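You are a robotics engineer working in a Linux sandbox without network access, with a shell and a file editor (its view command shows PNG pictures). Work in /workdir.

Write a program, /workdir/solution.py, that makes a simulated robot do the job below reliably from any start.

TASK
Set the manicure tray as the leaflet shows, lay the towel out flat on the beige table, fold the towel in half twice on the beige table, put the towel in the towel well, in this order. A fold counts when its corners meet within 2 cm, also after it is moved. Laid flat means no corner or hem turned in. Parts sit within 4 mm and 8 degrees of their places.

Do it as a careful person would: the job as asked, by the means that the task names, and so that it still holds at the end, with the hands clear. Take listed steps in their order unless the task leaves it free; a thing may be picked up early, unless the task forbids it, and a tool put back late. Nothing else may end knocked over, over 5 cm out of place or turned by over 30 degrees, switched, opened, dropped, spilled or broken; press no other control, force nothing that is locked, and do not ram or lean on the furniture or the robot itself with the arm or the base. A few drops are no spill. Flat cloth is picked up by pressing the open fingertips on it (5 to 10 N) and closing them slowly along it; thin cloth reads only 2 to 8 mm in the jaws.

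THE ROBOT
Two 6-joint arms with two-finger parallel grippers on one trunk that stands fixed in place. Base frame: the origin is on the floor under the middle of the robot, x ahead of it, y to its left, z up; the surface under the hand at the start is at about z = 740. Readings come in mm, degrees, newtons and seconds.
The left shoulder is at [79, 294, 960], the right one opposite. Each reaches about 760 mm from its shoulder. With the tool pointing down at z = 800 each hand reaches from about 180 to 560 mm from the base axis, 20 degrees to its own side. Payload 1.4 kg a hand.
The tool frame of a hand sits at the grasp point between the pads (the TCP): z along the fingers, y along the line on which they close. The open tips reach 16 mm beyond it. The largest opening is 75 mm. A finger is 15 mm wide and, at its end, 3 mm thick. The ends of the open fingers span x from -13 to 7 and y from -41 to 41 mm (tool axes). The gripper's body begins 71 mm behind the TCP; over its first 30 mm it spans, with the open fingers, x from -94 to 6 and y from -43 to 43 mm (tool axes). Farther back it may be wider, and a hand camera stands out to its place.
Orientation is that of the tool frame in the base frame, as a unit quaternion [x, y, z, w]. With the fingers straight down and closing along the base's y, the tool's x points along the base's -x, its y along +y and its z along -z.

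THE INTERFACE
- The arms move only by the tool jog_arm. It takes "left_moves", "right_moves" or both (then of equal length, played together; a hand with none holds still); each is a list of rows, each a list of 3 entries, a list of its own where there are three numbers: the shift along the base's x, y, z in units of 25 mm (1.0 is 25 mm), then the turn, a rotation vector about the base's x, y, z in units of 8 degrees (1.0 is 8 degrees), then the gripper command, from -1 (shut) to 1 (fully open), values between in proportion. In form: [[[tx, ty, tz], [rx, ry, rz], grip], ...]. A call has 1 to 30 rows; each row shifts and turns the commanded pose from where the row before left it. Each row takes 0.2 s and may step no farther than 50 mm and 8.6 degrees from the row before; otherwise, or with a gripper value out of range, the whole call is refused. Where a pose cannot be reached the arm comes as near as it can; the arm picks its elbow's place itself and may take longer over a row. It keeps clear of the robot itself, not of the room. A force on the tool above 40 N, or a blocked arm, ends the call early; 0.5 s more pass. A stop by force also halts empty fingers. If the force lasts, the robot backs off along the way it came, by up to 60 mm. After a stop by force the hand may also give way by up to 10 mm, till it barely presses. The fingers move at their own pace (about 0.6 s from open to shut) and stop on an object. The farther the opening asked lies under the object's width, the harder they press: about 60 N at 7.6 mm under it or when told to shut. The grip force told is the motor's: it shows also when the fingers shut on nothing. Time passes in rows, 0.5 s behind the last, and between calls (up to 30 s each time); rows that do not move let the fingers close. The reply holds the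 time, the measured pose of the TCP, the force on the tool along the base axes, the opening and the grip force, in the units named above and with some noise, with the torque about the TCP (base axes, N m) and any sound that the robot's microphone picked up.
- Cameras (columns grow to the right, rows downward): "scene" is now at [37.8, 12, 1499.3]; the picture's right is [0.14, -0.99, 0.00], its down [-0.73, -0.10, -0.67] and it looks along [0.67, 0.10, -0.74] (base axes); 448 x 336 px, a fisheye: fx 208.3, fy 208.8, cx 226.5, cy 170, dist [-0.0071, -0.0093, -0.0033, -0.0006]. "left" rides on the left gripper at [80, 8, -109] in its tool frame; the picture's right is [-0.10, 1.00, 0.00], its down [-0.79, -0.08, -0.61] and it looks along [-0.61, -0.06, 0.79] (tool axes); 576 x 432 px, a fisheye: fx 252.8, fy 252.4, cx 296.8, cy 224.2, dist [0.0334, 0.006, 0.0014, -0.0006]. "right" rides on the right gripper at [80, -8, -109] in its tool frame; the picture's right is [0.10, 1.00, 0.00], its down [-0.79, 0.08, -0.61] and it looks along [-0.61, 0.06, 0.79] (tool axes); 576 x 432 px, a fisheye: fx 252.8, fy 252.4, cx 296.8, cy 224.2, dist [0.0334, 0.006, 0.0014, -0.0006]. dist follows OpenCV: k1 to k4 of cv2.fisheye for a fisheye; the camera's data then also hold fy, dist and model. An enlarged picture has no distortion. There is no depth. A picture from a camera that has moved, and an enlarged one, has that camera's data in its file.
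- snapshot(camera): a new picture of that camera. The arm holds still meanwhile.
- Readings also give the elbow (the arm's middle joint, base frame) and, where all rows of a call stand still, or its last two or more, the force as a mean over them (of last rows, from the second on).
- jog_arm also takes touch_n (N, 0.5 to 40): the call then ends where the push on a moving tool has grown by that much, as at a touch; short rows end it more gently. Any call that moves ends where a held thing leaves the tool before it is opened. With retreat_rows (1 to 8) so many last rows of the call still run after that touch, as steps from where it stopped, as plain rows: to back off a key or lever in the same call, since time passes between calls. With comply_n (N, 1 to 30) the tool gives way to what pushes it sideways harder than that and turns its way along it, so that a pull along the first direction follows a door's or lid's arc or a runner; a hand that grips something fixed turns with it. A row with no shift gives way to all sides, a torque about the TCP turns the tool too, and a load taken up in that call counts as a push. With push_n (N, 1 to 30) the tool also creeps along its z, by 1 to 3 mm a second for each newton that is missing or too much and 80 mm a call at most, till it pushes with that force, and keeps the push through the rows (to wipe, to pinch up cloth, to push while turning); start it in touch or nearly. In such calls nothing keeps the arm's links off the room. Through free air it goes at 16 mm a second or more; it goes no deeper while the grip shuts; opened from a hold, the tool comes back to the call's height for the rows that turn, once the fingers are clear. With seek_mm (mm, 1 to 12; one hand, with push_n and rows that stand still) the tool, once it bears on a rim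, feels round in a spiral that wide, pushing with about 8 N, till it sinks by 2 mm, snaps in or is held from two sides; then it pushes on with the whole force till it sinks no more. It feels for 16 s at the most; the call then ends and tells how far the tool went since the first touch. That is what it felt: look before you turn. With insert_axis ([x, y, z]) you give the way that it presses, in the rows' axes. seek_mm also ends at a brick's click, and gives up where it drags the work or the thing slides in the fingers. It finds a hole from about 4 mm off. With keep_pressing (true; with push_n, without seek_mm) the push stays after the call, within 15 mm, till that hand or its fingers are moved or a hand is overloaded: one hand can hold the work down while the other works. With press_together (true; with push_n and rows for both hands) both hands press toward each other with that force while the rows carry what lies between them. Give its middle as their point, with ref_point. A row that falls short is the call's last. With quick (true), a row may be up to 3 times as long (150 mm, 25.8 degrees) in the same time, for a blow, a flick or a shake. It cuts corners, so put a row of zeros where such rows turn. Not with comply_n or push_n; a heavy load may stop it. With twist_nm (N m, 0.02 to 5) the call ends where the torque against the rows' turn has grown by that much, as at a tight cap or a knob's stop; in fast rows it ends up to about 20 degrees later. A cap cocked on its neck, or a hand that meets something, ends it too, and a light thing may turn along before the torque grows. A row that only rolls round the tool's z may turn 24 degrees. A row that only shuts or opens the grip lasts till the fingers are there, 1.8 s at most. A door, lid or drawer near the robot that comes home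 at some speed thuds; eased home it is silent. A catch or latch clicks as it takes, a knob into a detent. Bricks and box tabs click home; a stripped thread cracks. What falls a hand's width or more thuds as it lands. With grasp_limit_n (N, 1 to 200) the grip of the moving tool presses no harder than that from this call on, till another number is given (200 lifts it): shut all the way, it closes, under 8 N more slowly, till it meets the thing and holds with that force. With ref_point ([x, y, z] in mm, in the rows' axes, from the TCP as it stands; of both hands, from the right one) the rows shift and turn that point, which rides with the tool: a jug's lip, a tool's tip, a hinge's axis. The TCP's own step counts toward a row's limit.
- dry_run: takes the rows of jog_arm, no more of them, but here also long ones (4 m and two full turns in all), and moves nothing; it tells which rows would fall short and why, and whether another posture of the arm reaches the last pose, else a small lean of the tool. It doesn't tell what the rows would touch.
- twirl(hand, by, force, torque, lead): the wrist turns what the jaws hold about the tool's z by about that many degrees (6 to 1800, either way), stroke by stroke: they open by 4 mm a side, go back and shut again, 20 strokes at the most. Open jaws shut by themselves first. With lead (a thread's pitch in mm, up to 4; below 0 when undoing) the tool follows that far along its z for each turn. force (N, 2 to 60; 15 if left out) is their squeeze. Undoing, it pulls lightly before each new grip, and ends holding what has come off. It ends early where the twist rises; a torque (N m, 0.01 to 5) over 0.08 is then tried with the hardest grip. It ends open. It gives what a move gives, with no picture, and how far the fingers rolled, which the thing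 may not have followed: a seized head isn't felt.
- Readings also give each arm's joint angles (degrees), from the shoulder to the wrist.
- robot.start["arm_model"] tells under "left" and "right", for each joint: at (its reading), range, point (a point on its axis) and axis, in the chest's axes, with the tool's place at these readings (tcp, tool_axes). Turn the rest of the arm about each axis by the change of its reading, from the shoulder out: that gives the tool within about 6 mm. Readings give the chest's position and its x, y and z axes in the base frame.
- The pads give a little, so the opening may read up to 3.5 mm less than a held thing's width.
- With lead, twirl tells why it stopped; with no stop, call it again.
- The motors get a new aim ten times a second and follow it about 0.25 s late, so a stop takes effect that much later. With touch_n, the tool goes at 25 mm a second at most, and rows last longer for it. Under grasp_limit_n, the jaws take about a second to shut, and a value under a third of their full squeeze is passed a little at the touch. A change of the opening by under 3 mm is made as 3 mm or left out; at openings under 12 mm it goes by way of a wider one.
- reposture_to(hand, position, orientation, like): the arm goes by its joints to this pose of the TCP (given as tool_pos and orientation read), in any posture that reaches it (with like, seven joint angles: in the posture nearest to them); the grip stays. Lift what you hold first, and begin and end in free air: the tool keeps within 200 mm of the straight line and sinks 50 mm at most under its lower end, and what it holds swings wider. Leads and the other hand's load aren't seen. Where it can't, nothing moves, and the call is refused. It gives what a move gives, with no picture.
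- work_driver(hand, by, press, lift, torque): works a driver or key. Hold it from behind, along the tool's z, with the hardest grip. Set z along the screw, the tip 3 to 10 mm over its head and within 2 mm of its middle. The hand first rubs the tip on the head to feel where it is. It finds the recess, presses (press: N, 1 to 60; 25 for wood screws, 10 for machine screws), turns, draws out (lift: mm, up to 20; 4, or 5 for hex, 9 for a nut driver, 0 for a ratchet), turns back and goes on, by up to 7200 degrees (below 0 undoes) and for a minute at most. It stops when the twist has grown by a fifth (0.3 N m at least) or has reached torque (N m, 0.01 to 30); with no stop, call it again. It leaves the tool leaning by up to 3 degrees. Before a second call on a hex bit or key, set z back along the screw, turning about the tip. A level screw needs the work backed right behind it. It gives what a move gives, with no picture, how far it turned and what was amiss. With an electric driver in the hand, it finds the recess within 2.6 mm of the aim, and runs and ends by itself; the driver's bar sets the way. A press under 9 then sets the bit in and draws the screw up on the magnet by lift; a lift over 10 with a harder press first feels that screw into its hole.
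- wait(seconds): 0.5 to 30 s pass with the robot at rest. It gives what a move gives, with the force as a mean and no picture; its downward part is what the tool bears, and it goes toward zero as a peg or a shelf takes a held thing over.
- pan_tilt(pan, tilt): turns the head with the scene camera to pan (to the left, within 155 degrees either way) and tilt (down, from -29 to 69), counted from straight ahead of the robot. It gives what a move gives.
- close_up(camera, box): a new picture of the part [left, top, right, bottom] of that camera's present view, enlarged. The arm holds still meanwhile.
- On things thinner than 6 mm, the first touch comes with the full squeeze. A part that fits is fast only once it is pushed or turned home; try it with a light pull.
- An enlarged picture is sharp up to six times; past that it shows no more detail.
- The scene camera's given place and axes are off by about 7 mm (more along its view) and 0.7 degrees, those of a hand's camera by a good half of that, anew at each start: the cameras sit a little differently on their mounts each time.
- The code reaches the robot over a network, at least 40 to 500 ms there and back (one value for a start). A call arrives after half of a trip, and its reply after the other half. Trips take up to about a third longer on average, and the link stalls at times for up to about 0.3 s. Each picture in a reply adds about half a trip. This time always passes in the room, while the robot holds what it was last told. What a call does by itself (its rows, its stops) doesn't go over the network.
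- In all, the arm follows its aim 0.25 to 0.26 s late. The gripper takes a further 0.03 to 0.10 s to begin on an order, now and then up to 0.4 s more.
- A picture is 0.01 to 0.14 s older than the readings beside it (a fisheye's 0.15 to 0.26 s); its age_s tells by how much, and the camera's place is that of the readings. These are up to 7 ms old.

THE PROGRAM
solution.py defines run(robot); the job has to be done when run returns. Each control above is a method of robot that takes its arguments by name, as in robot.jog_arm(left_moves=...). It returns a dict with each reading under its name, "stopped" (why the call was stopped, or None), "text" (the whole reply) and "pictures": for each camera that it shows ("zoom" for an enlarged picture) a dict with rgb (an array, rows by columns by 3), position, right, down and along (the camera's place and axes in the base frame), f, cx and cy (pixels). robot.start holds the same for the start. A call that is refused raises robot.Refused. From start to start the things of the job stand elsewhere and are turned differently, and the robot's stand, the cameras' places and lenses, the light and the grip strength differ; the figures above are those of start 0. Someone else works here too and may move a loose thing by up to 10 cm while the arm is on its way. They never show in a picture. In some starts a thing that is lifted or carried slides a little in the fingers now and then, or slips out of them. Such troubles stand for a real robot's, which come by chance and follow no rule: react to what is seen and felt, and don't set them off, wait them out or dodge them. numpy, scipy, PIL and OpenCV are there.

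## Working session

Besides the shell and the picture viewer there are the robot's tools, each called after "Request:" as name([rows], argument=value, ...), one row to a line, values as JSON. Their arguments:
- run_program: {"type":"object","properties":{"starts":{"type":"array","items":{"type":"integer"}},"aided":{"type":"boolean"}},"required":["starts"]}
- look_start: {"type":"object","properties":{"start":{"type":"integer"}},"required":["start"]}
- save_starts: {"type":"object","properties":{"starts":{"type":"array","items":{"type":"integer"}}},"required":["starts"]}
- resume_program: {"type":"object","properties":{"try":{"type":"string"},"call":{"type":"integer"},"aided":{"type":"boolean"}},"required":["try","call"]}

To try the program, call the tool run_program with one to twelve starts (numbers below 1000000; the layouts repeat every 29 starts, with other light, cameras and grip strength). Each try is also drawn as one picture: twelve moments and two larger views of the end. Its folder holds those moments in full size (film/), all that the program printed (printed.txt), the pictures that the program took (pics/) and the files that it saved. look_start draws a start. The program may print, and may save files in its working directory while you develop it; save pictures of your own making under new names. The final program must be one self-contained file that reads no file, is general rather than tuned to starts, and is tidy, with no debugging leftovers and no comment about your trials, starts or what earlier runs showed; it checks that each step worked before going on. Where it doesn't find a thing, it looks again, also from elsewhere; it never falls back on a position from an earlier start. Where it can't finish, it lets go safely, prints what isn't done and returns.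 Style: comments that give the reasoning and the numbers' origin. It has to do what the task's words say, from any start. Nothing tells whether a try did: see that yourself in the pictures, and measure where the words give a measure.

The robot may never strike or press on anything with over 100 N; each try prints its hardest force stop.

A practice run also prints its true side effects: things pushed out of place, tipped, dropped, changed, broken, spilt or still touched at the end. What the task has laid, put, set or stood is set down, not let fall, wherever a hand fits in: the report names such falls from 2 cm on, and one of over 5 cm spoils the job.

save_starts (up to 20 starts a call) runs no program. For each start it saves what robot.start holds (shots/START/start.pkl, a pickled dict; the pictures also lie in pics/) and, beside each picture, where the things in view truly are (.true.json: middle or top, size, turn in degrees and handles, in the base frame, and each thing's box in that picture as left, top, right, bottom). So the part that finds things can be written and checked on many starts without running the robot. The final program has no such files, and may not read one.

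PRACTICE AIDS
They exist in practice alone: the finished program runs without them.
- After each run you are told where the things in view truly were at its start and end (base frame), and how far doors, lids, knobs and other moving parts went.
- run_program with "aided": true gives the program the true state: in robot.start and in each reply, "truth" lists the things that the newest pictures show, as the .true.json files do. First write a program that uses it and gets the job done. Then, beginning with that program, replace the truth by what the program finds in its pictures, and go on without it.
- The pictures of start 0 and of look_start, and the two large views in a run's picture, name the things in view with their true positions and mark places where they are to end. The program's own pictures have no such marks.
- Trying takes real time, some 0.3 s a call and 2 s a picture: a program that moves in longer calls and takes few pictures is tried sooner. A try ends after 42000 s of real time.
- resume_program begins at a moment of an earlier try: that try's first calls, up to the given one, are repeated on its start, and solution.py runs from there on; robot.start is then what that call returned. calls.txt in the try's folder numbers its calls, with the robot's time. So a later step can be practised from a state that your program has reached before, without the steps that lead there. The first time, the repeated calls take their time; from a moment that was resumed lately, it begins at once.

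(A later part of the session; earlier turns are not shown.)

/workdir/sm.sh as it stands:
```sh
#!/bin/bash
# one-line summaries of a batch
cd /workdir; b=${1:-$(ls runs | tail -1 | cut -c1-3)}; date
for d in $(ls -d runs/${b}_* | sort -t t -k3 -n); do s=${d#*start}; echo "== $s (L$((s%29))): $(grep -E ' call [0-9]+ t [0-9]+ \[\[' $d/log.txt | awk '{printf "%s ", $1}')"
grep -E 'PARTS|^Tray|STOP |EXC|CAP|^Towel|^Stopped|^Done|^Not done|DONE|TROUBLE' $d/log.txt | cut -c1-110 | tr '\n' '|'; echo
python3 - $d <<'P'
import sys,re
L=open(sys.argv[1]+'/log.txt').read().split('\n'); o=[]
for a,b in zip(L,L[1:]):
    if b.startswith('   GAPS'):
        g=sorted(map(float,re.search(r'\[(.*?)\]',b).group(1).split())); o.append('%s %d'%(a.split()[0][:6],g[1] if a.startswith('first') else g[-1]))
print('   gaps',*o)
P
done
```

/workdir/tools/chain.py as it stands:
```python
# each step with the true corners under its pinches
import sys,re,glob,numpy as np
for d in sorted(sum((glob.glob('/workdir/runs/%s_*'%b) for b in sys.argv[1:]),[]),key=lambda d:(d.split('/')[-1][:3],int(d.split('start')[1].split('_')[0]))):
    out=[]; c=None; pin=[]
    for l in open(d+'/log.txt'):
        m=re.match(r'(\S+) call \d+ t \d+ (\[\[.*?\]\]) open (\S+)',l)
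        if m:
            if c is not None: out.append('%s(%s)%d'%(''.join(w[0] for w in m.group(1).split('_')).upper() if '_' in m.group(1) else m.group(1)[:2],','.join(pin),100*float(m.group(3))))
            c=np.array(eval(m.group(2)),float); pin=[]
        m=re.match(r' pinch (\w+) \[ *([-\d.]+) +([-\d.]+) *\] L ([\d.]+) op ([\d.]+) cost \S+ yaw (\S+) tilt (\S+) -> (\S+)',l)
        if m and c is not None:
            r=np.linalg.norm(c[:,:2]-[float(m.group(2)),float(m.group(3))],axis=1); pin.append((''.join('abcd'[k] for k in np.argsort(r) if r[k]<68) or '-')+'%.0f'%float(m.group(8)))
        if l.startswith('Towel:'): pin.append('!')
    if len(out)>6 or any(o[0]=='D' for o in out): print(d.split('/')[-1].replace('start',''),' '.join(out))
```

Request:
run_program(starts=[147,149,150,151,152,154,158,160,166,168,172,173], aided=true)

```text
start 147: the program ran to its end; ended at 1026 s after 751 calls; force stops 0; side effects: none; picture: runs/069_start147/film.png
truly, at the start (base frame, mm): manicure tray middle [395.0, -58.0, 752.0], turned -5.0 degrees; hand lotion bottle middle [490.0, -350.0, 797.0], turned 58.0 degrees; cleanser bottle middle [382.0, -529.0, 782.0], turned 90.0 degrees; shine block middle [285.0, -410.0, 790.0], turned -176.0 degrees; salon file middle [466.0, -303.0, 805.0], turned -89.0 degrees; soaking cup middle [197.0, -516.0, 761.0], turned 81.0 degrees; cuticle cream jar middle [536.0, -460.0, 762.0], turned -140.0 degrees; dappen pot middle [444.0, -489.0, 758.0], turned -60.0 degrees; cuticle pusher middle [319.0, -385.0, 806.0], turned -89.0 degrees; towel middle [360.0, 171.0, 764.0], its own corners [[473.0, 206.0, 745.0], [372.0, 177.0, 743.0], [197.0, 188.0, 755.0], [425.0, 215.0, 757.0]], 28% lying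 open; beige table top [577.0, -490.0, 740.0], turned -90.0 degrees; towel well top [390.0, -120.0, 746.0], turned -5.0 degrees; manicure board middle [354.0, -344.0, 754.0], turned -89.0 degrees
truly, at the end (base frame, mm): manicure tray middle [396.0, -88.0, 752.0], turned -5.0 degrees; hand lotion bottle middle [325.0, 41.0, 795.0], turned 68.0 degrees; cleanser bottle middle [388.0, 36.0, 788.0], turned 130.0 degrees; shine block middle [445.0, 30.0, 788.0], turned -96.0 degrees; salon file middle [496.0, 24.0, 801.0], turned 175.0 degrees; soaking cup middle [326.0, -21.0, 767.0], turned 17.0 degrees; cuticle cream jar middle [392.0, -27.0, 768.0], turned 6.0 degrees; dappen pot middle [447.0, -31.0, 764.0], turned -154.0 degrees; cuticle pusher middle [496.0, -35.0, 802.0], turned -62.0 degrees; towel middle [386.0, -166.0, 759.0], its own corners [[332.0, -88.0, 754.0], [323.0, -82.0, 764.0], [325.0, -93.0, 772.0], [329.0, -91.0, 749.0]], 27% lying open; beige table top [577.0, -490.0, 740.0], turned -90.0 degrees; towel well top [391.0, -150.0, 746.0], turned -5.0 degrees

start 149: the program ran to its end; ended at 1683 s after 1026 calls; force stops 0; side effects: none; picture: runs/069_start149/film.png
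truly, at the start (base frame, mm): manicure tray middle [420.0, 2.0, 752.0], turned 10.0 degrees; hand lotion bottle middle [451.0, -221.0, 797.0], turned -139.0 degrees; cleanser bottle middle [594.0, -242.0, 782.0], turned 164.0 degrees; shine block middle [661.0, -406.0, 782.0], turned 22.0 degrees; salon file middle [523.0, -215.0, 805.0], turned -90.0 degrees; soaking cup middle [275.0, -407.0, 761.0], turned 89.0 degrees; cuticle cream jar middle [233.0, -214.0, 762.0], turned 139.0 degrees; dappen pot middle [445.0, -460.0, 758.0], turned -32.0 degrees; cuticle pusher middle [375.0, -295.0, 806.0], turned -90.0 degrees; towel middle [439.0, 218.0, 766.0], its own corners [[526.0, 285.0, 743.0], [445.0, 223.0, 743.0], [290.0, 164.0, 743.0], [474.0, 290.0, 749.0]], 25% lying open; beige table top [627.0, -390.0, 740.0], turned -90.0 degrees; towel well top [431.0, -59.0, 746.0], turned 10.0 degrees; manicure board middle [410.0, -255.0, 754.0], turned -90.0 degrees
truly, at the end (base frame, mm): manicure tray middle [420.0, 2.0, 752.0], turned 10.0 degrees; hand lotion bottle middle [317.0, 108.0, 795.0], turned -54.0 degrees; cleanser bottle middle [381.0, 119.0, 788.0], turned -171.0 degrees; shine block middle [437.0, 129.0, 788.0], turned 100.0 degrees; salon file middle [488.0, 138.0, 801.0], turned -170.0 degrees; soaking cup middle [335.0, 47.0, 767.0], turned -91.0 degrees; cuticle cream jar middle [399.0, 59.0, 768.0], turned 152.0 degrees; dappen pot middle [455.0, 69.0, 764.0], turned 24.0 degrees; cuticle pusher middle [502.0, 78.0, 802.0], turned -34.0 degrees; towel middle [430.0, -72.0, 758.0], its own corners [[355.0, -11.0, 753.0], [342.0, -8.0, 758.0], [345.0, -21.0, 772.0], [350.0, -22.0, 749.0]], 28% lying open; beige table top [627.0, -390.0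, 740.0], turned -90.0 degrees; towel well top [431.0, -59.0, 746.0], turned 10.0 degrees

start 150: the program ran to its end; ended at 1032 s after 719 calls; force stops 0; side effects: none; picture: runs/069_start150/film.png
truly, at the start (base frame, mm): manicure tray middle [424.0, -66.0, 752.0], turned 158.0 degrees; hand lotion bottle middle [599.0, -324.0, 789.0], turned -165.0 degrees; cleanser bottle middle [351.0, -320.0, 790.0], turned 54.0 degrees; shine block middle [454.0, -308.0, 790.0], turned 57.0 degrees; salon file middle [505.0, -312.0, 805.0], turned -90.0 degrees; soaking cup middle [295.0, -590.0, 761.0], turned 169.0 degrees; cuticle cream jar middle [403.0, -465.0, 760.0], turned 0.0 degrees; dappen pot middle [583.0, -477.0, 758.0], turned -157.0 degrees; cuticle pusher middle [357.0, -392.0, 806.0], turned -90.0 degrees; towel middle [467.0, 153.0, 764.0], its own corners [[565.0, 207.0, 745.0], [471.0, 163.0, 743.0], [314.0, 137.0, 744.0], [520.0, 223.0, 757.0]], 25% lying open; beige table top [627.0, -490.0, 740.0], turned -90.0 degrees; towel well top [447.0, -9.0, 746.0], turned 158.0 degrees; manicure board middle [392.0, -352.0, 754.0], turned -90.0 degrees
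truly, at the end (base frame, mm): manicure tray middle [426.0, -83.0, 752.0], turned 156.0 degrees; hand lotion bottle middle [451.0, -228.0, 795.0], turned -115.0 degrees; cleanser bottle middle [391.0, -202.0, 788.0], turned 104.0 degrees; shine block middle [340.0, -179.0, 788.0], turned 66.0 degrees; salon file middle [293.0, -156.0, 801.0], turned -24.0 degrees; soaking cup middle [295.0, -590.0, 761.0], turned 169.0 degrees; cuticle cream jar middle [410.0, -141.0, 768.0], turned 98.0 degrees; dappen pot middle [359.0, -119.0, 764.0], turned 103.0 degrees; cuticle pusher middle [315.0, -99.0, 802.0], turned 20.0 degrees; towel middle [448.0, -34.0, 762.0], its own corners [[350.0, -54.0, 756.0], [356.0, -68.0, 751.0], [365.0, -57.0, 749.0], [352.0, -46.0, 764.0]], 26% lying open; beige table top [627.0, -490.0, 740.0], turned -90.0 degrees; towel well top [451.0, -26.0, 746.0], turned 156.0 degrees

start 151: the program ran to its end; ended at 2553 s after 1346 calls; force stops 0; side effects: none; picture: runs/069_start151/film.png
truly, at the start (base frame, mm): manicure tray middle [431.0, 29.0, 752.0], turned 102.0 degrees; hand lotion bottle middle [304.0, -271.0, 797.0], turned 25.0 degrees; cleanser bottle middle [562.0, -381.0, 782.0], turned -133.0 degrees; shine block middle [379.0, -383.0, 782.0], turned 25.0 degrees; salon file middle [523.0, -215.0, 805.0], turned -90.0 degrees; soaking cup middle [450.0, -374.0, 761.0], turned -165.0 degrees; cuticle cream jar middle [233.0, -209.0, 762.0], turned 113.0 degrees; dappen pot middle [447.0, -245.0, 766.0], turned -104.0 degrees; cuticle pusher middle [375.0, -295.0, 806.0], turned -90.0 degrees; towel middle [398.0, 211.0, 764.0], its own corners [[484.0, 286.0, 744.0], [407.0, 224.0, 743.0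], [255.0, 142.0, 747.0], [420.0, 285.0, 755.0]], 23% lying open; beige table top [627.0, -390.0, 740.0], turned -90.0 degrees; towel well top [492.0, 42.0, 746.0], turned 102.0 degrees; manicure board middle [410.0, -255.0, 754.0], turned -90.0 degrees
truly, at the end (base frame, mm): manicure tray middle [439.0, 3.0, 752.0], turned 98.0 degrees; hand lotion bottle middle [328.0, -95.0, 795.0], turned 92.0 degrees; cleanser bottle middle [321.0, -32.0, 788.0], turned 9.0 degrees; shine block middle [312.0, 24.0, 788.0], turned 98.0 degrees; salon file middle [306.0, 75.0, 801.0], turned -82.0 degrees; soaking cup middle [389.0, -82.0, 767.0], turned -98.0 degrees; cuticle cream jar middle [380.0, -16.0, 768.0], turned 165.0 degrees; dappen pot middle [373.0, 40.0, 764.0], turned 39.0 degrees; cuticle pusher middle [366.0, 88.0, 802.0], turned -54.0 degrees; towel middle [453.0, 295.0, 746.0], its own corners [[571.0, 202.0, 766.0], [502.0, 415.0, 752.0], [296.0, 418.0, 744.0], [309.0, 160.0, 745.0]], 79% lying open; beige table top [627.0, -390.0, 740.0], turned -90.0 degrees; towel well top [500.0, 11.0, 746.0], turned 98.0 degrees

start 152: the program ran to its end; ended at 1388 s after 927 calls; force stops 0; side effects: none; picture: runs/069_start152/film.png
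truly, at the start (base frame, mm): manicure tray middle [424.0, 35.0, 752.0], turned -157.0 degrees; hand lotion bottle middle [531.0, -418.0, 789.0], turned 126.0 degrees; cleanser bottle middle [388.0, -378.0, 755.0], turned 1.0 degrees; shine block middle [341.0, -256.0, 790.0], turned 56.0 degrees; salon file middle [523.0, -215.0, 805.0], turned -90.0 degrees; soaking cup middle [272.0, -341.0, 766.0], turned -170.0 degrees; cuticle cream jar middle [461.0, -367.0, 762.0], turned -144.0 degrees; dappen pot middle [293.0, -261.0, 766.0], turned -168.0 degrees; cuticle pusher middle [375.0, -295.0, 806.0], turned -90.0 degrees; towel middle [515.0, 238.0, 768.0], its own corners [[599.0, 310.0, 744.0], [519.0, 248.0, 743.0], [372.0, 165.0, 763.0], [547.0, 315.0, 751.0]], 23% lying open; beige table top [627.0, -390.0, 740.0], turned -90.0 degrees; towel well top [400.0, 92.0, 746.0], turned -157.0 degrees; manicure board middle [410.0, -255.0, 754.0], turned -90.0 degrees
truly, at the end (base frame, mm): manicure tray middle [426.0, 10.0, 752.0], turned -152.0 degrees; hand lotion bottle middle [555.0, -60.0, 795.0], turned 169.0 degrees; cleanser bottle middle [499.0, -89.0, 788.0], turned 47.0 degrees; shine block middle [448.0, -115.0, 788.0], turned 118.0 degrees; salon file middle [402.0, -138.0, 801.0], turned -152.0 degrees; soaking cup middle [521.0, -8.0, 767.0], turned -123.0 degrees; cuticle cream jar middle [462.0, -38.0, 768.0], turned -147.0 degrees; dappen pot middle [413.0, -64.0, 764.0], turned -96.0 degrees; cuticle pusher middle [371.0, -86.0, 802.0], turned -4.0 degrees; towel middle [400.0, 61.0, 758.0], its own corners [[302.0, 65.0, 749.0], [303.0, 73.0, 766.0], [298.0, 80.0, 760.0], [299.0, 74.0, 754.0]], 28% lying open; beige table top [627.0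, -390.0, 740.0], turned -90.0 degrees; towel well top [398.0, 65.0, 746.0], turned -152.0 degrees

start 154: the program ran to its end; ended at 1592 s after 1012 calls; force stops 0; side effects: none; picture: runs/069_start154/film.png
truly, at the start (base frame, mm): manicure tray middle [417.0, -14.0, 752.0], turned -173.0 degrees; hand lotion bottle middle [395.0, -294.0, 797.0], turned 99.0 degrees; cleanser bottle middle [347.0, -363.0, 790.0], turned -162.0 degrees; shine block middle [520.0, -284.0, 790.0], turned 177.0 degrees; salon file middle [595.0, -286.0, 805.0], turned -90.0 degrees; soaking cup middle [456.0, -415.0, 765.0], turned 100.0 degrees; cuticle cream jar middle [285.0, -341.0, 762.0], turned 178.0 degrees; dappen pot middle [636.0, -136.0, 758.0], turned -130.0 degrees; cuticle pusher middle [447.0, -365.0, 806.0], turned -90.0 degrees; towel middle [457.0, 222.0, 764.0], its own corners [[539.0, 299.0, 744.0], [466.0, 230.0, 743.0], [315.0, 148.0, 749.0], [477.0, 308.0, 747.0]], 26% lying open; beige table top [677.0, -440.0, 740.0], turned -90.0 degrees; towel well top [409.0, 47.0, 746.0], turned -173.0 degrees; manicure board middle [482.0, -325.0, 754.0], turned -90.0 degrees
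truly, at the end (base frame, mm): manicure tray middle [421.0, -46.0, 752.0], turned -168.0 degrees; hand lotion bottle middle [525.0, -149.0, 795.0], turned 94.0 degrees; cleanser bottle middle [463.0, -162.0, 788.0], turned -106.0 degrees; shine block middle [408.0, -173.0, 788.0], turned -78.0 degrees; salon file middle [358.0, -182.0, 801.0], turned 12.0 degrees; soaking cup middle [508.0, -89.0, 767.0], turned -68.0 degrees; cuticle cream jar middle [443.0, -103.0, 768.0], turned 54.0 degrees; dappen pot middle [388.0, -114.0, 764.0], turned -142.0 degrees; cuticle pusher middle [341.0, -124.0, 802.0], turned 11.0 degrees; towel middle [410.0, 7.0, 758.0], its own corners [[322.0, 54.0, 755.0], [322.0, 58.0, 765.0], [320.0, 43.0, 771.0], [318.0, 44.0, 749.0]], 28% lying open; beige table top [677.0, -440.0, 740.0], turned -90.0 degrees; towel well top [408.0, 15.0, 746.0], turned -168.0 degrees

start 158: the program ran to its end; ended at 1275 s after 928 calls; force stops 0; side effects: none; picture: runs/069_start158/film.png
truly, at the start (base frame, mm): manicure tray middle [429.0, -88.0, 752.0], turned 179.0 degrees; hand lotion bottle middle [619.0, -229.0, 789.0], turned 171.0 degrees; cleanser bottle middle [653.0, -424.0, 782.0], turned 52.0 degrees; shine block middle [709.0, -484.0, 782.0], turned 43.0 degrees; salon file middle [573.0, -315.0, 805.0], turned -90.0 degrees; soaking cup middle [492.0, -391.0, 769.0], turned -89.0 degrees; cuticle cream jar middle [293.0, -311.0, 766.0], turned -96.0 degrees; dappen pot middle [472.0, -488.0, 758.0], turned -34.0 degrees; cuticle pusher middle [425.0, -395.0, 806.0], turned -90.0 degrees; towel middle [480.0, 211.0, 762.0], its own corners [[578.0, 265.0, 745.0], [489.0, 219.0, 743.0], [322.0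, 187.0, 769.0], [538.0, 294.0, 750.0]], 31% lying open; beige table top [677.0, -490.0, 740.0], turned -90.0 degrees; towel well top [430.0, -26.0, 746.0], turned 179.0 degrees; manicure board middle [460.0, -355.0, 754.0], turned -90.0 degrees
truly, at the end (base frame, mm): manicure tray middle [438.0, -137.0, 752.0], turned -180.0 degrees; hand lotion bottle middle [520.0, -259.0, 795.0], turned -159.0 degrees; cleanser bottle middle [455.0, -259.0, 788.0], turned 51.0 degrees; shine block middle [399.0, -259.0, 788.0], turned 90.0 degrees; salon file middle [347.0, -259.0, 801.0], turned 0.0 degrees; soaking cup middle [515.0, -197.0, 767.0], turned -68.0 degrees; cuticle cream jar middle [448.0, -197.0, 768.0], turned 117.0 degrees; dappen pot middle [391.0, -197.0, 764.0], turned -139.0 degrees; cuticle pusher middle [344.0, -197.0, 802.0], turned -6.0 degrees; towel middle [439.0, -87.0, 758.0], its own corners [[362.0, -31.0, 769.0], [364.0, -27.0, 749.0], [367.0, -17.0, 755.0], [364.0, -15.0, 765.0]], 27% lying open; beige table top [677.0, -490.0, 740.0], turned -90.0 degrees; towel well top [438.0, -75.0, 746.0], turned -180.0 degrees

start 160: the program ran to its end; ended at 1142 s after 840 calls; force stops 0; side effects: none; picture: runs/069_start160/film.png
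truly, at the start (base frame, mm): manicure tray middle [456.0, -40.0, 752.0], turned -102.0 degrees; hand lotion bottle middle [530.0, -504.0, 789.0], turned -154.0 degrees; cleanser bottle middle [588.0, -462.0, 782.0], turned 166.0 degrees; shine block middle [291.0, -218.0, 782.0], turned 171.0 degrees; salon file middle [573.0, -265.0, 805.0], turned -90.0 degrees; soaking cup middle [290.0, -340.0, 765.0], turned 88.0 degrees; cuticle cream jar middle [330.0, -469.0, 762.0], turned -130.0 degrees; dappen pot middle [623.0, -513.0, 758.0], turned -5.0 degrees; cuticle pusher middle [425.0, -345.0, 806.0], turned -90.0 degrees; towel middle [457.0, 189.0, 764.0], its own corners [[532.0, 274.0, 744.0], [463.0, 201.0, 743.0], [313.0, 115.0, 753.0], [486.0, 270.0, 750.0]], 27% lying open; beige table top [677.0, -440.0, 740.0], turned -90.0 degrees; towel well top [395.0, -27.0, 746.0], turned -102.0 degrees; manicure board middle [460.0, -305.0, 754.0], turned -90.0 degrees
truly, at the end (base frame, mm): manicure tray middle [455.0, -56.0, 752.0], turned -100.0 degrees; hand lotion bottle middle [589.0, 5.0, 795.0], turned -120.0 degrees; cleanser bottle middle [578.0, -58.0, 788.0], turned -103.0 degrees; shine block middle [569.0, -113.0, 788.0], turned 80.0 degrees; salon file middle [561.0, -165.0, 801.0], turned -99.0 degrees; soaking cup middle [528.0, 10.0, 767.0], turned -176.0 degrees; cuticle cream jar middle [516.0, -56.0, 768.0], turned -4.0 degrees; dappen pot middle [507.0, -111.0, 764.0], turned 76.0 degrees; cuticle pusher middle [499.0, -159.0, 802.0], turned -8.0 degrees; towel middle [390.0, -41.0, 758.0], its own corners [[310.0, -97.0, 753.0], [313.0, -111.0, 761.0], [325.0, -110.0, 770.0], [322.0, -106.0, 749.0]], 28% lying open; beige table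 top [677.0, -440.0, 740.0], turned -90.0 degrees; towel well top [394.0, -45.0, 746.0], turned -100.0 degrees

start 166: the program ran to its end; ended at 1327 s after 821 calls; force stops 0; side effects: none; picture: runs/069_start166/film.png
truly, at the start (base frame, mm): manicure tray middle [425.0, 66.0, 752.0], turned 172.0 degrees; hand lotion bottle middle [600.0, -325.0, 789.0], turned 86.0 degrees; cleanser bottle middle [436.0, -225.0, 790.0], turned 47.0 degrees; shine block middle [485.0, -198.0, 790.0], turned 84.0 degrees; salon file middle [518.0, -210.0, 805.0], turned -90.0 degrees; soaking cup middle [272.0, -392.0, 761.0], turned 17.0 degrees; cuticle cream jar middle [524.0, -438.0, 762.0], turned 9.0 degrees; dappen pot middle [311.0, -295.0, 766.0], turned -130.0 degrees; cuticle pusher middle [370.0, -290.0, 806.0], turned -90.0 degrees; towel middle [467.0, 304.0, 763.0], its own corners [[572.0, 350.0, 745.0], [477.0, 313.0, 743.0], [305.0, 295.0, 750.0], [524.0, 372.0, 749.0]], 28% lying open; beige table top [627.0, -390.0, 740.0], turned -90.0 degrees; towel well top [434.0, 128.0, 746.0], turned 172.0 degrees; manicure board middle [405.0, -250.0, 754.0], turned -90.0 degrees
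truly, at the end (base frame, mm): manicure tray middle [419.0, 29.0, 752.0], turned 174.0 degrees; hand lotion bottle middle [487.0, -102.0, 795.0], turned 114.0 degrees; cleanser bottle middle [423.0, -94.0, 788.0], turned 12.0 degrees; shine block middle [368.0, -89.0, 788.0], turned 84.0 degrees; salon file middle [316.0, -83.0, 801.0], turned 174.0 degrees; soaking cup middle [488.0, -40.0, 767.0], turned 138.0 degrees; cuticle cream jar middle [423.0, -33.0, 768.0], turned 48.0 degrees; dappen pot middle [366.0, -26.0, 764.0], turned 116.0 degrees; cuticle pusher middle [319.0, -21.0, 802.0], turned -20.0 degrees; towel middle [423.0, 87.0, 758.0], its own corners [[339.0, 28.0, 759.0], [343.0, 32.0, 752.0], [339.0, 42.0, 749.0], [338.0, 44.0, 766.0]], 27% lying open; beige table top [627.0, -390.0, 740.0], turned -90.0 degrees; towel well top [425.0, 90.0, 746.0], turned 174.0 degrees

start 168: the program ran to its end; ended at 1120 s after 838 calls; force stops 0; side effects: none; picture: runs/069_start168/film.png
truly, at the start (base frame, mm): manicure tray middle [447.0, -110.0, 752.0], turned 94.0 degrees; hand lotion bottle middle [472.0, -544.0, 789.0], turned 45.0 degrees; cleanser bottle middle [474.0, -248.0, 767.0], turned 3.0 degrees; shine block middle [595.0, -433.0, 782.0], turned 70.0 degrees; salon file middle [523.0, -316.0, 805.0], turned -90.0 degrees; soaking cup middle [398.0, -305.0, 769.0], turned -140.0 degrees; cuticle cream jar middle [321.0, -356.0, 770.0], turned -57.0 degrees; dappen pot middle [405.0, -472.0, 758.0], turned -9.0 degrees; cuticle pusher middle [375.0, -395.0, 806.0], turned -90.0 degrees; towel middle [467.0, 146.0, 762.0], its own corners [[543.0, 227.0, 744.0], [473.0, 155.0, 743.0], [320.0, 69.0,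 748.0], [493.0, 229.0, 750.0]], 30% lying open; beige table top [627.0, -490.0, 740.0], turned -90.0 degrees; towel well top [509.0, -106.0, 746.0], turned 94.0 degrees; manicure board middle [410.0, -355.0, 754.0], turned -90.0 degrees
truly, at the end (base frame, mm): manicure tray middle [447.0, -110.0, 752.0], turned 94.0 degrees; hand lotion bottle middle [331.0, -201.0, 795.0], turned 139.0 degrees; cleanser bottle middle [326.0, -137.0, 788.0], turned 88.0 degrees; shine block middle [322.0, -82.0, 788.0], turned -176.0 degrees; salon file middle [317.0, -30.0, 801.0], turned 94.0 degrees; soaking cup middle [392.0, -192.0, 767.0], turned 179.0 degrees; cuticle cream jar middle [388.0, -124.0, 768.0], turned -84.0 degrees; dappen pot middle [384.0, -69.0, 764.0], turned 144.0 degrees; cuticle pusher middle [381.0, -21.0, 802.0], turned -42.0 degrees; towel middle [522.0, -101.0, 758.0], its own corners [[588.0, -179.0, 759.0], [593.0, -176.0, 753.0], [576.0, -184.0, 749.0], [570.0, -180.0, 769.0]], 28% lying open; beige table top [627.0, -490.0, 740.0], turned -90.0 degrees; towel well top [509.0, -106.0, 746.0], turned 94.0 degrees

start 172: the program ran to its end; ended at 2569 s after 1527 calls; force stops 0; side effects: none; picture: runs/069_start172/film.png
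truly, at the start (base frame, mm): manicure tray middle [474.0, 87.0, 752.0], turned 167.0 degrees; hand lotion bottle middle [510.0, -317.0, 789.0], turned -122.0 degrees; cleanser bottle middle [662.0, -239.0, 773.0], turned 134.0 degrees; shine block middle [542.0, -227.0, 790.0], turned -79.0 degrees; salon file middle [573.0, -165.0, 805.0], turned -90.0 degrees; soaking cup middle [495.0, -163.0, 769.0], turned 79.0 degrees; cuticle cream jar middle [469.0, -470.0, 762.0], turned -138.0 degrees; dappen pot middle [322.0, -364.0, 758.0], turned -81.0 degrees; cuticle pusher middle [425.0, -245.0, 806.0], turned -90.0 degrees; towel middle [535.0, 285.0, 766.0], its own corners [[618.0, 357.0, 744.0], [541.0, 293.0, 743.0], [395.0, 209.0, 754.0], [563.0, 351.0, 743.0]], 26% lying open; beige table top [677.0, -340.0, 740.0], turned -90.0 degrees; towel well top [488.0, 148.0, 746.0], turned 167.0 degrees; manicure board middle [460.0, -205.0, 754.0], turned -90.0 degrees
truly, at the end (base frame, mm): manicure tray middle [473.0, 67.0, 752.0], turned 166.0 degrees; hand lotion bottle middle [524.0, -71.0, 795.0], turned -90.0 degrees; cleanser bottle middle [461.0, -55.0, 788.0], turned 15.0 degrees; shine block middle [407.0, -41.0, 788.0], turned -14.0 degrees; salon file middle [357.0, -30.0, 801.0], turned -14.0 degrees; soaking cup middle [532.0, -8.0, 767.0], turned 39.0 degrees; cuticle cream jar middle [469.0, 6.0, 768.0], turned -75.0 degrees; dappen pot middle [415.0, 20.0, 764.0], turned 132.0 degrees; cuticle pusher middle [368.0, 32.0, 802.0], turned -13.0 degrees; towel middle [347.0, 391.0, 754.0], its own corners [[361.0, 573.0, 743.0], [429.0, 496.0, 751.0], [300.0, 268.0, 750.0], [385.0, 256.0, 746.0]], 41% lying open; beige table top [677.0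, -340.0, 740.0], turned -90.0 degrees; towel well top [488.0, 128.0, 746.0], turned 166.0 degrees

start 173: the program ran to its end; ended at 2267 s after 1334 calls; force stops 0; side effects: none; picture: runs/069_start173/film.png
truly, at the start (base frame, mm): manicure tray middle [366.0, -61.0, 752.0], turned -75.0 degrees; hand lotion bottle middle [495.0, -481.0, 789.0], turned 80.0 degrees; cleanser bottle middle [542.0, -304.0, 782.0], turned -180.0 degrees; shine block middle [533.0, -418.0, 782.0], turned 84.0 degrees; salon file middle [471.0, -257.0, 805.0], turned -90.0 degrees; soaking cup middle [450.0, -409.0, 761.0], turned 78.0 degrees; cuticle cream jar middle [221.0, -294.0, 770.0], turned -29.0 degrees; dappen pot middle [296.0, -450.0, 758.0], turned -134.0 degrees; cuticle pusher middle [324.0, -339.0, 806.0], turned -90.0 degrees; towel middle [373.0, 169.0, 765.0], its own corners [[430.0, 266.0, 743.0], [367.0, 179.0, 743.0], [246.0, 63.0, 752.0], [378.0, 249.0, 757.0]], 27% lying open; beige table top [577.0, -440.0, 740.0], turned -90.0 degrees; towel well top [306.0, -77.0, 746.0], turned -75.0 degrees; manicure board middle [359.0, -298.0, 754.0], turned -90.0 degrees
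truly, at the end (base frame, mm): manicure tray middle [345.0, -46.0, 752.0], turned -67.0 degrees; hand lotion bottle middle [425.0, 77.0, 795.0], turned 163.0 degrees; cleanser bottle middle [450.0, 18.0, 788.0], turned -66.0 degrees; shine block middle [472.0, -34.0, 788.0], turned -158.0 degrees; salon file middle [496.0, -80.0, 801.0], turned -67.0 degrees; soaking cup middle [370.0, 48.0, 767.0], turned 98.0 degrees; cuticle cream jar middle [396.0, -13.0, 768.0], turned 83.0 degrees; dappen pot middle [418.0, -65.0, 764.0], turned -156.0 degrees; cuticle pusher middle [437.0, -109.0, 802.0], turned 23.0 degrees; towel middle [421.0, 281.0, 744.0], its own corners [[573.0, 186.0, 743.0], [588.0, 408.0, 743.0], [252.0, 409.0, 746.0], [252.0, 156.0, 743.0]], 98% lying open; beige table top [577.0, -440.0, 740.0], turned -90.0 degrees; towel well top [288.0, -70.0, 746.0], turned -67.0 degrees
```

```bash
cd /workdir && ./sm.sh 069 | grep -v '^==' | cut -c1-330; python tools/gaps.py 069; sed -i 's/if len(out)>6 or any(o\[0\]==.D. for o in out): /if out: /' tools/chain.py; python tools/chain.py 069; grep -h judge runs/069*/log.txt | tr '\n' ';'
```

```text
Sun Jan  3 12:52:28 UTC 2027
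PARTS t 679 OK|Done.|PARTS t 1025 OK|
   gaps first_ 14 second 15 put_in 11
Tray: the file cannot be set down as it is held|PARTS t 1284 OK|Done.|PARTS t 1681 OK|
   gaps first_ 17 second 16 put_in 16
Tray: no hand can get at the cup|Tray: no hand can get at the cup|Tray: no hand can get at the cup|Tray: no hand can get at the cup|PARTS t 685 [('cup', [-177.0, -421.0, -6.0], 0)]|Not done: standing the cup in its hole.|PARTS t 1031 [('cup', [-177.0, -421.0, -6.0], 0)]|
   gaps first_ 16 second 16 put_in 22
PARTS t 761 OK|Towel: a pose on the way is out of reach|Towel: a pose on the way is out of reach|Towel: a pose on the way is out of reach|Towel: a pose on the way is out of reach|Towel: a pose on the way is out of reach|Towel: a pose on the way is out of reach|  STOP the arm stopped: stopped in row 7 (right hand): the held thing
   gaps first_ 19
PARTS t 815 OK|Done.|PARTS t 1386 OK|
   gaps first_ 25 first_ 13 second 15 put_in 16
Tray: the block cannot be set down as it is held|Tray: the pot cannot be set down as it is held|PARTS t 1209 OK|Done.|PARTS t 1590 OK|
   gaps first_ 16 second 14 put_in 15
Tray: the hand cannot get at the block|PARTS t 761 OK|Done.|PARTS t 1274 OK|
   gaps first_ 11 second 13 put_in 16
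Tray: the jar is no longer there|Tray: the pot cannot be set down as it is held|PARTS t 803 OK|Done.|PARTS t 1141 OK|
   gaps first_ 19 second 14 put_in 20
PARTS t 948 OK|Done.|PARTS t 1325 OK|
   gaps first_ 11 second 17 put_in 16
PARTS t 655 OK|Done.|PARTS t 1118 OK|
   gaps first_ 22 first_ 18 second 11 put_in 23
PARTS t 875 OK|CAP|PARTS t 2567 OK|
   gaps
PARTS t 857 [('file', [4.0, 1.0, 0.0], 4)]|  STOP the arm stopped: stopped in row 6 (left hand): the held thing left the tool; the commanded pose is now |Towel: the arm stopped: stopped in row 6 (left hand): the held thing left the tool; the commanded pose is now |Towel: the left hand got no cloth|Towel: the right hand got no cl
   gaps
147 -1 F1 175x275 Ts[9,6] Tm[-2,14] | F2 186x145 Ts[8,5] Tm[5,12] Bm[6,-3] z26 =15 | W 182x139 Ts[2,4] Tm[-8,7] Bm[-2,-3] z23 =11
149 -1 F1 177x281 Ts[5,9] Tm[-8,15] | F2 180x147 Ts[4,9] Tm[-1,16] Bm[4,4] z21 =16 | W 174x143 Ts[6,11] Tm[-7,15] Bm[-5,1] z23 =16
150 +1 F1 174x278 Ts[11,9] Tm[-2,16] | F2 182x145 Ts[9,9] Tm[-1,3] Bm[0,-4] z21 =16 | W 181x139 Ts[-4,14] Tm[-14,3] Bm[-15,-6] z15 =22
151 -1 F1 176x277 Ts[2,13] Tm[-10,18]
152 -1 F1 178x283 Ts[8,13] Tm[-13,21] | F1 174x279 Ts[3,6] Tm[3,13] | F2 182x142 Ts[2,8] Tm[-1,15] Bm[2,10] z17 =15 | W 181x136 Ts[2,9] Tm[4,15] Bm[5,6] z17 =15
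154 -1 F1 175x276 Ts[7,8] Tm[1,16] | F2 185x146 Ts[3,9] Tm[5,10] Bm[2,-3] z23 =13 | W 182x140 Ts[7,9] Tm[8,13] Bm[2,-1] z22 =15
158 -1 F1 174x269 Ts[-1,6] Tm[-1,11] | F2 179x144 Ts[0,5] Tm[1,9] Bm[-1,-4] z20 =13 | W 179x140 Ts[3,10] Tm[-1,12] Bm[-2,-4] z20 =16
160 -1 F1 173x279 Ts[7,11] Tm[-6,18] | F2 177x142 Ts[2,11] Tm[-5,4] Bm[1,-3] z22 =14 | W 142x173 Ts[6,14] Tm[-7,8] Bm[-4,-4] z21 =20
166 +1 F1 175x271 Ts[2,5] Tm[0,11] | F2 187x140 Ts[0,5] Tm[2,11] Bm[1,-6] z21 =17 | W 180x141 Ts[4,10] Tm[1,14] Bm[-1,-2] z17 =16
168 +1 F1 173x275 Ts[8,14] Tm[1,22] | F1 173x274 Ts[5,9] Tm[6,17] | F2 180x140 Ts[4,9] Tm[-1,7] Bm[0,-1] z22 =10 | W 143x170 Ts[7,17] Tm[4,12] Bm[4,-6] z20 =23
172 -1 
173 -1 
069_147 TO(db8,c4)78 LF(a4,b6)100 FF(a4,b4)52 SF(-8)28 PIW(-14)27
069_149 TO(dba3,c7)74 LF(a6,b4)100 FF(a4,b6)53 SF(-8)27 PIW(-13)28
069_150 TO(dba3,c6)83 LF(a4,b6)100 FF(a4,b6)53 SF(-8)28 PIW(-10)26
069_151 TO(dba0,bda8,c4)49 TO(a8,b3)73 LF(d4,c1,c4)100 FF(d4,c4)53 LF(ad6,!)52 LF(da4,!)52 LF(da4,!)52 LF(da5,!)52 LF(da4,!)52 LF(da4,!)52 DO(-9)23 DC(a8)37 LA(cb5,-8)47 TO(b4,a9)31 DO(b4)44 DC(d8)45 LA(b5,d4)48 TO(c3,d3)73 TO(b4,a4)80 LF(c4,d2,d3,!)47 DC(a6)48 LA(c4,a8)52 LA(d3,a4)81 LA(d4,a6)91 TO(b3,a4)79
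069_152 sh(bd3)77 LF(d4,c4)100 FF(d4,c4)52 LF(da4,cb7)50 LF(d4,bca4)86 sm(-5)98 FF(d4,c4)53 SF(-8)27 PIW(-13)28
069_154 TO(dba4,c4)77 LF(a4,b6)100 FF(a4,b6)53 SF(-9)28 PIW(-14)28
069_158 TO(dba4,c4)48 DC(a4)46 LA(c6,a8)51 TO(b6,a4)84 LF(c4,d4)100 FF(c4,d4)52 SF(-9)27 PIW(-12)27
069_160 TO(dba4,c6)77 LF(a4,b7)100 FF(a6,b4)52 SF(-8)28 PIW(-12)28
069_166 TO(db5,c7)71 LF(a6,b6)100 FF(a4,b6)52 SF(-7)27 PIW(-13)27
069_168 TO(bd5,c4)82 LF(a4,b4)100 FF(a4,b4)53 LF(ad6,bc6)100 FF(a4,b4)52 SF(-8)27 PIW(-13)28
069_172 sh(db8)64 LF(d5,c6)73 LF(d3,c3)71 TO(d4,c4)57 LF(da4,cb5)67 TO(a4,b6)60 LF(ad4,bc4)71 LF(d4,c6)71 TO(d4,c4)60 LF(da4,cb6)79 TO(c4,b5)33 DO(cd8)56 DC(a7)40 LA(cd4,a9)56 LA(c9,ab4)37 DC(-8)48 LA(d4,a4)56 TO(cd4,a5)50 DC(-7)45 DC(b8)40 DC(c5)45 LA(b6,c6)32 DC(cd4)38 LA(a4,c7)44 LA(ab4,c7)41
069_173 TO(dba2,c6,!)28 TO(-0,-0,-2,!)28 TO(-0,-0,-7,ca0,c0,c0,!)28 DO(ad5)42 DC(a6)44 LA(c8,a6)43 LA(d6,a8)61 LA(c6,a8)54 TO(b7,a7)73 LF(c6,d4)99 sm(-3)97 sm(!)97 LF(c2,d7)98 sm(-4)97 sm(-4)97 LF(c3,d7)100 sm(-3)98 sm(!)98 LF(c6,d6)99 sm(-5)98 sm(-4)97 LF(c3,d7)100 sm(-7)96 sm(!)96 LF(c4,d6)98
  judge fold 1 0.0 aim 11.0 True;  judge fold 2 15.5 aim 11.0 True;  judge fold 1 2.2 aim 11.0 True;  judge fold 2 13.9 aim 11.0 True;  judge fold 1 2.1 aim 11.0 True;  judge fold 2 16.1 aim 11.0 True;  judge fold 1 4.5 aim 11.0 False;  judge fold 1 7.0 aim 8.7 False;  judge fold 1 7.6 aim 6.0 False;  judge fold 1 9.2 aim 6.0 False;  judge fold 1 9.5 aim 6.0 False;  judge fold 1 9.4 aim 6.0 False;  judge fold 1 9.4 aim 6.0 False;  judge fold 1 8.1 aim 11.0 False;  judge fold 1 -8.2 aim 6.9 False;  judge fold 1 3.8 aim 11.0 True;  judge fold 2 7.9 aim 11.0 True;  judge fold 1 1.1 aim 11.0 True;  judge fold 2 14.2 aim 11.0 True;  judge fold 1 -4.5 aim 11.0 True;  judge fold 2 15.2 aim 11.0 True;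  judge fold 1 2.8 aim 11.0 True;  judge fold 2 10.1 aim 11.0 True;  judge fold 1 -1.3 aim 11.0 True;  judge fold 2 15.2 aim 11.0 True;  judge fold 1 7.0 aim 11.0 False;  judge fold 1 2.9 aim 7.5 True;  judge fold 2 10.2 aim 7.5 True;
```

```bash
cd /workdir && python tools/holds.py v/m.png 260 069 173:0-9 173:10-18 172:0-9 151:0-5; grep -h ^site runs/069_start{172,173,151}/log.txt; sed -n '/^lay_flat/,$p' runs/069_start173/log.txt | head -22 | cut -c1-210
```

```text
site [270. 272.] -5 fold -1 [290. 248.] 5 250.0 580.0
site [260. 120.] 0 fold -1 [290. 160.] 0 194.0 480.0
site [250. 152.] 0 fold -1 [290. 168.] 0 194.0 480.0
site [250. 160.] 0 fold -1 [290. 176.] 0 206.0 518.0
lay_flat call 1028 t 1632 [[569, 170, 743], [600, 394, 743], [263, 415, 748], [247, 165, 743]] open 0.99 top 764.0 sides [226 337 250 322] area 865 rect [343. 261.]
 pinch left [557.5 273. ] L 1.5 op 54.0 cost 21 yaw -114 tilt 10 -> 2.6
smooth call 1044 t 1661 [[627, 173, 743], [676, 379, 743], [342, 417, 748], [313, 167, 743]] open 0.97 top 768.0 sides [211 336 251 314] area 848 rect [348. 258.]
Towel: the left hand cannot get at the cloth
smooth call 1048 t 1661 [[627, 173, 743], [676, 379, 743], [342, 417, 748], [313, 167, 743]] open 0.97 top 768.0 sides [211 336 251 314] area 848 rect [348. 258.]
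 pinch left [383.5 403.9] L 1 op 54.0 cost 20 yaw 75 tilt 30 -> 2.3
 pinch right [356.8 178.1] L 1 op 54.0 cost 11 yaw 82 tilt 30 -> 7.3
  let ['r miss [4, 1, -1] slant 1 yaw -0', 'l miss [3, -1, 0] slant 1 yaw 0'] [[293, 169], [293, 400]] [[559, 186, 743], [592, 411, 743], [289, 389, 788], [294, 158, 779]]
lay_flat call 1084 t 1745 [[559, 186, 743], [591, 411, 743], [255, 406, 750], [256, 155, 743]] open 0.98 top 764.0 sides [227 336 251 304] area 865 rect [345. 260.]
 pinch left [559.7 288.4] L 1.5 op 54.0 cost 24 yaw -112 tilt 20 -> 3.6
smooth call 1100 t 1779 [[638, 193, 743], [673, 401, 743], [339, 415, 750], [326, 165, 743]] open 0.97 top 768.0 sides [210 334 250 313] area 846 rect [349. 259.]
 pinch left [374.2 290.9] L 1.5 op 54.0 cost 0 yaw 87 tilt 0 -> 4.0
smooth call 1117 t 1808 [[599, 191, 743], [615, 411, 743], [281, 407, 751], [277, 164, 743]] open 0.97 top 765.0 sides [220 334 243 323] area 849 rect [346. 257.]
 pinch left [323.2 399.6] L 1 op 54.0 cost 13 yaw -266 tilt 30 -> 2.6
 pinch right [318.9 178.8] L 1 op 54.0 cost 14 yaw 88 tilt 30 -> 6.6
  let ['r miss [3, 2, -1] slant 0 yaw 0', 'l miss [2, -4, -1] slant 1 yaw -0'] [[291, 167], [293, 398]] [[581, 191, 743], [590, 415, 743], [290, 400, 791], [292, 154, 776]]
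lay_flat call 1152 t 1890 [[580, 191, 743], [589, 415, 743], [255, 411, 748], [258, 159, 743]] open 1.0 top 765.0 sides [224 334 252 323] area 865 rect [344. 262.]
 pinch left [560.4 288.2] L 1.5 op 54.0 cost 22 yaw -250 tilt 10 -> 3.0
smooth call 1169 t 1921 [[631, 201, 743], [660, 409, 743], [324, 412, 748], [331, 161, 743]] open 0.98 top 765.0 sides [210 336 251 302] area 853 rect [351. 258.]
Towel: the left hand cannot get at the cloth
smooth call 1173 t 1921 [[631, 201, 743], [660, 409, 743], [324, 412, 748], [331, 161, 743]] open 0.98 top 765.0 sides [210 336 251 302] area 853 rect [350. 258.]
 pinch left [368.3 403.8] L 1 op 54.0 cost 25 yaw -256 tilt 20 -> 5.6
```

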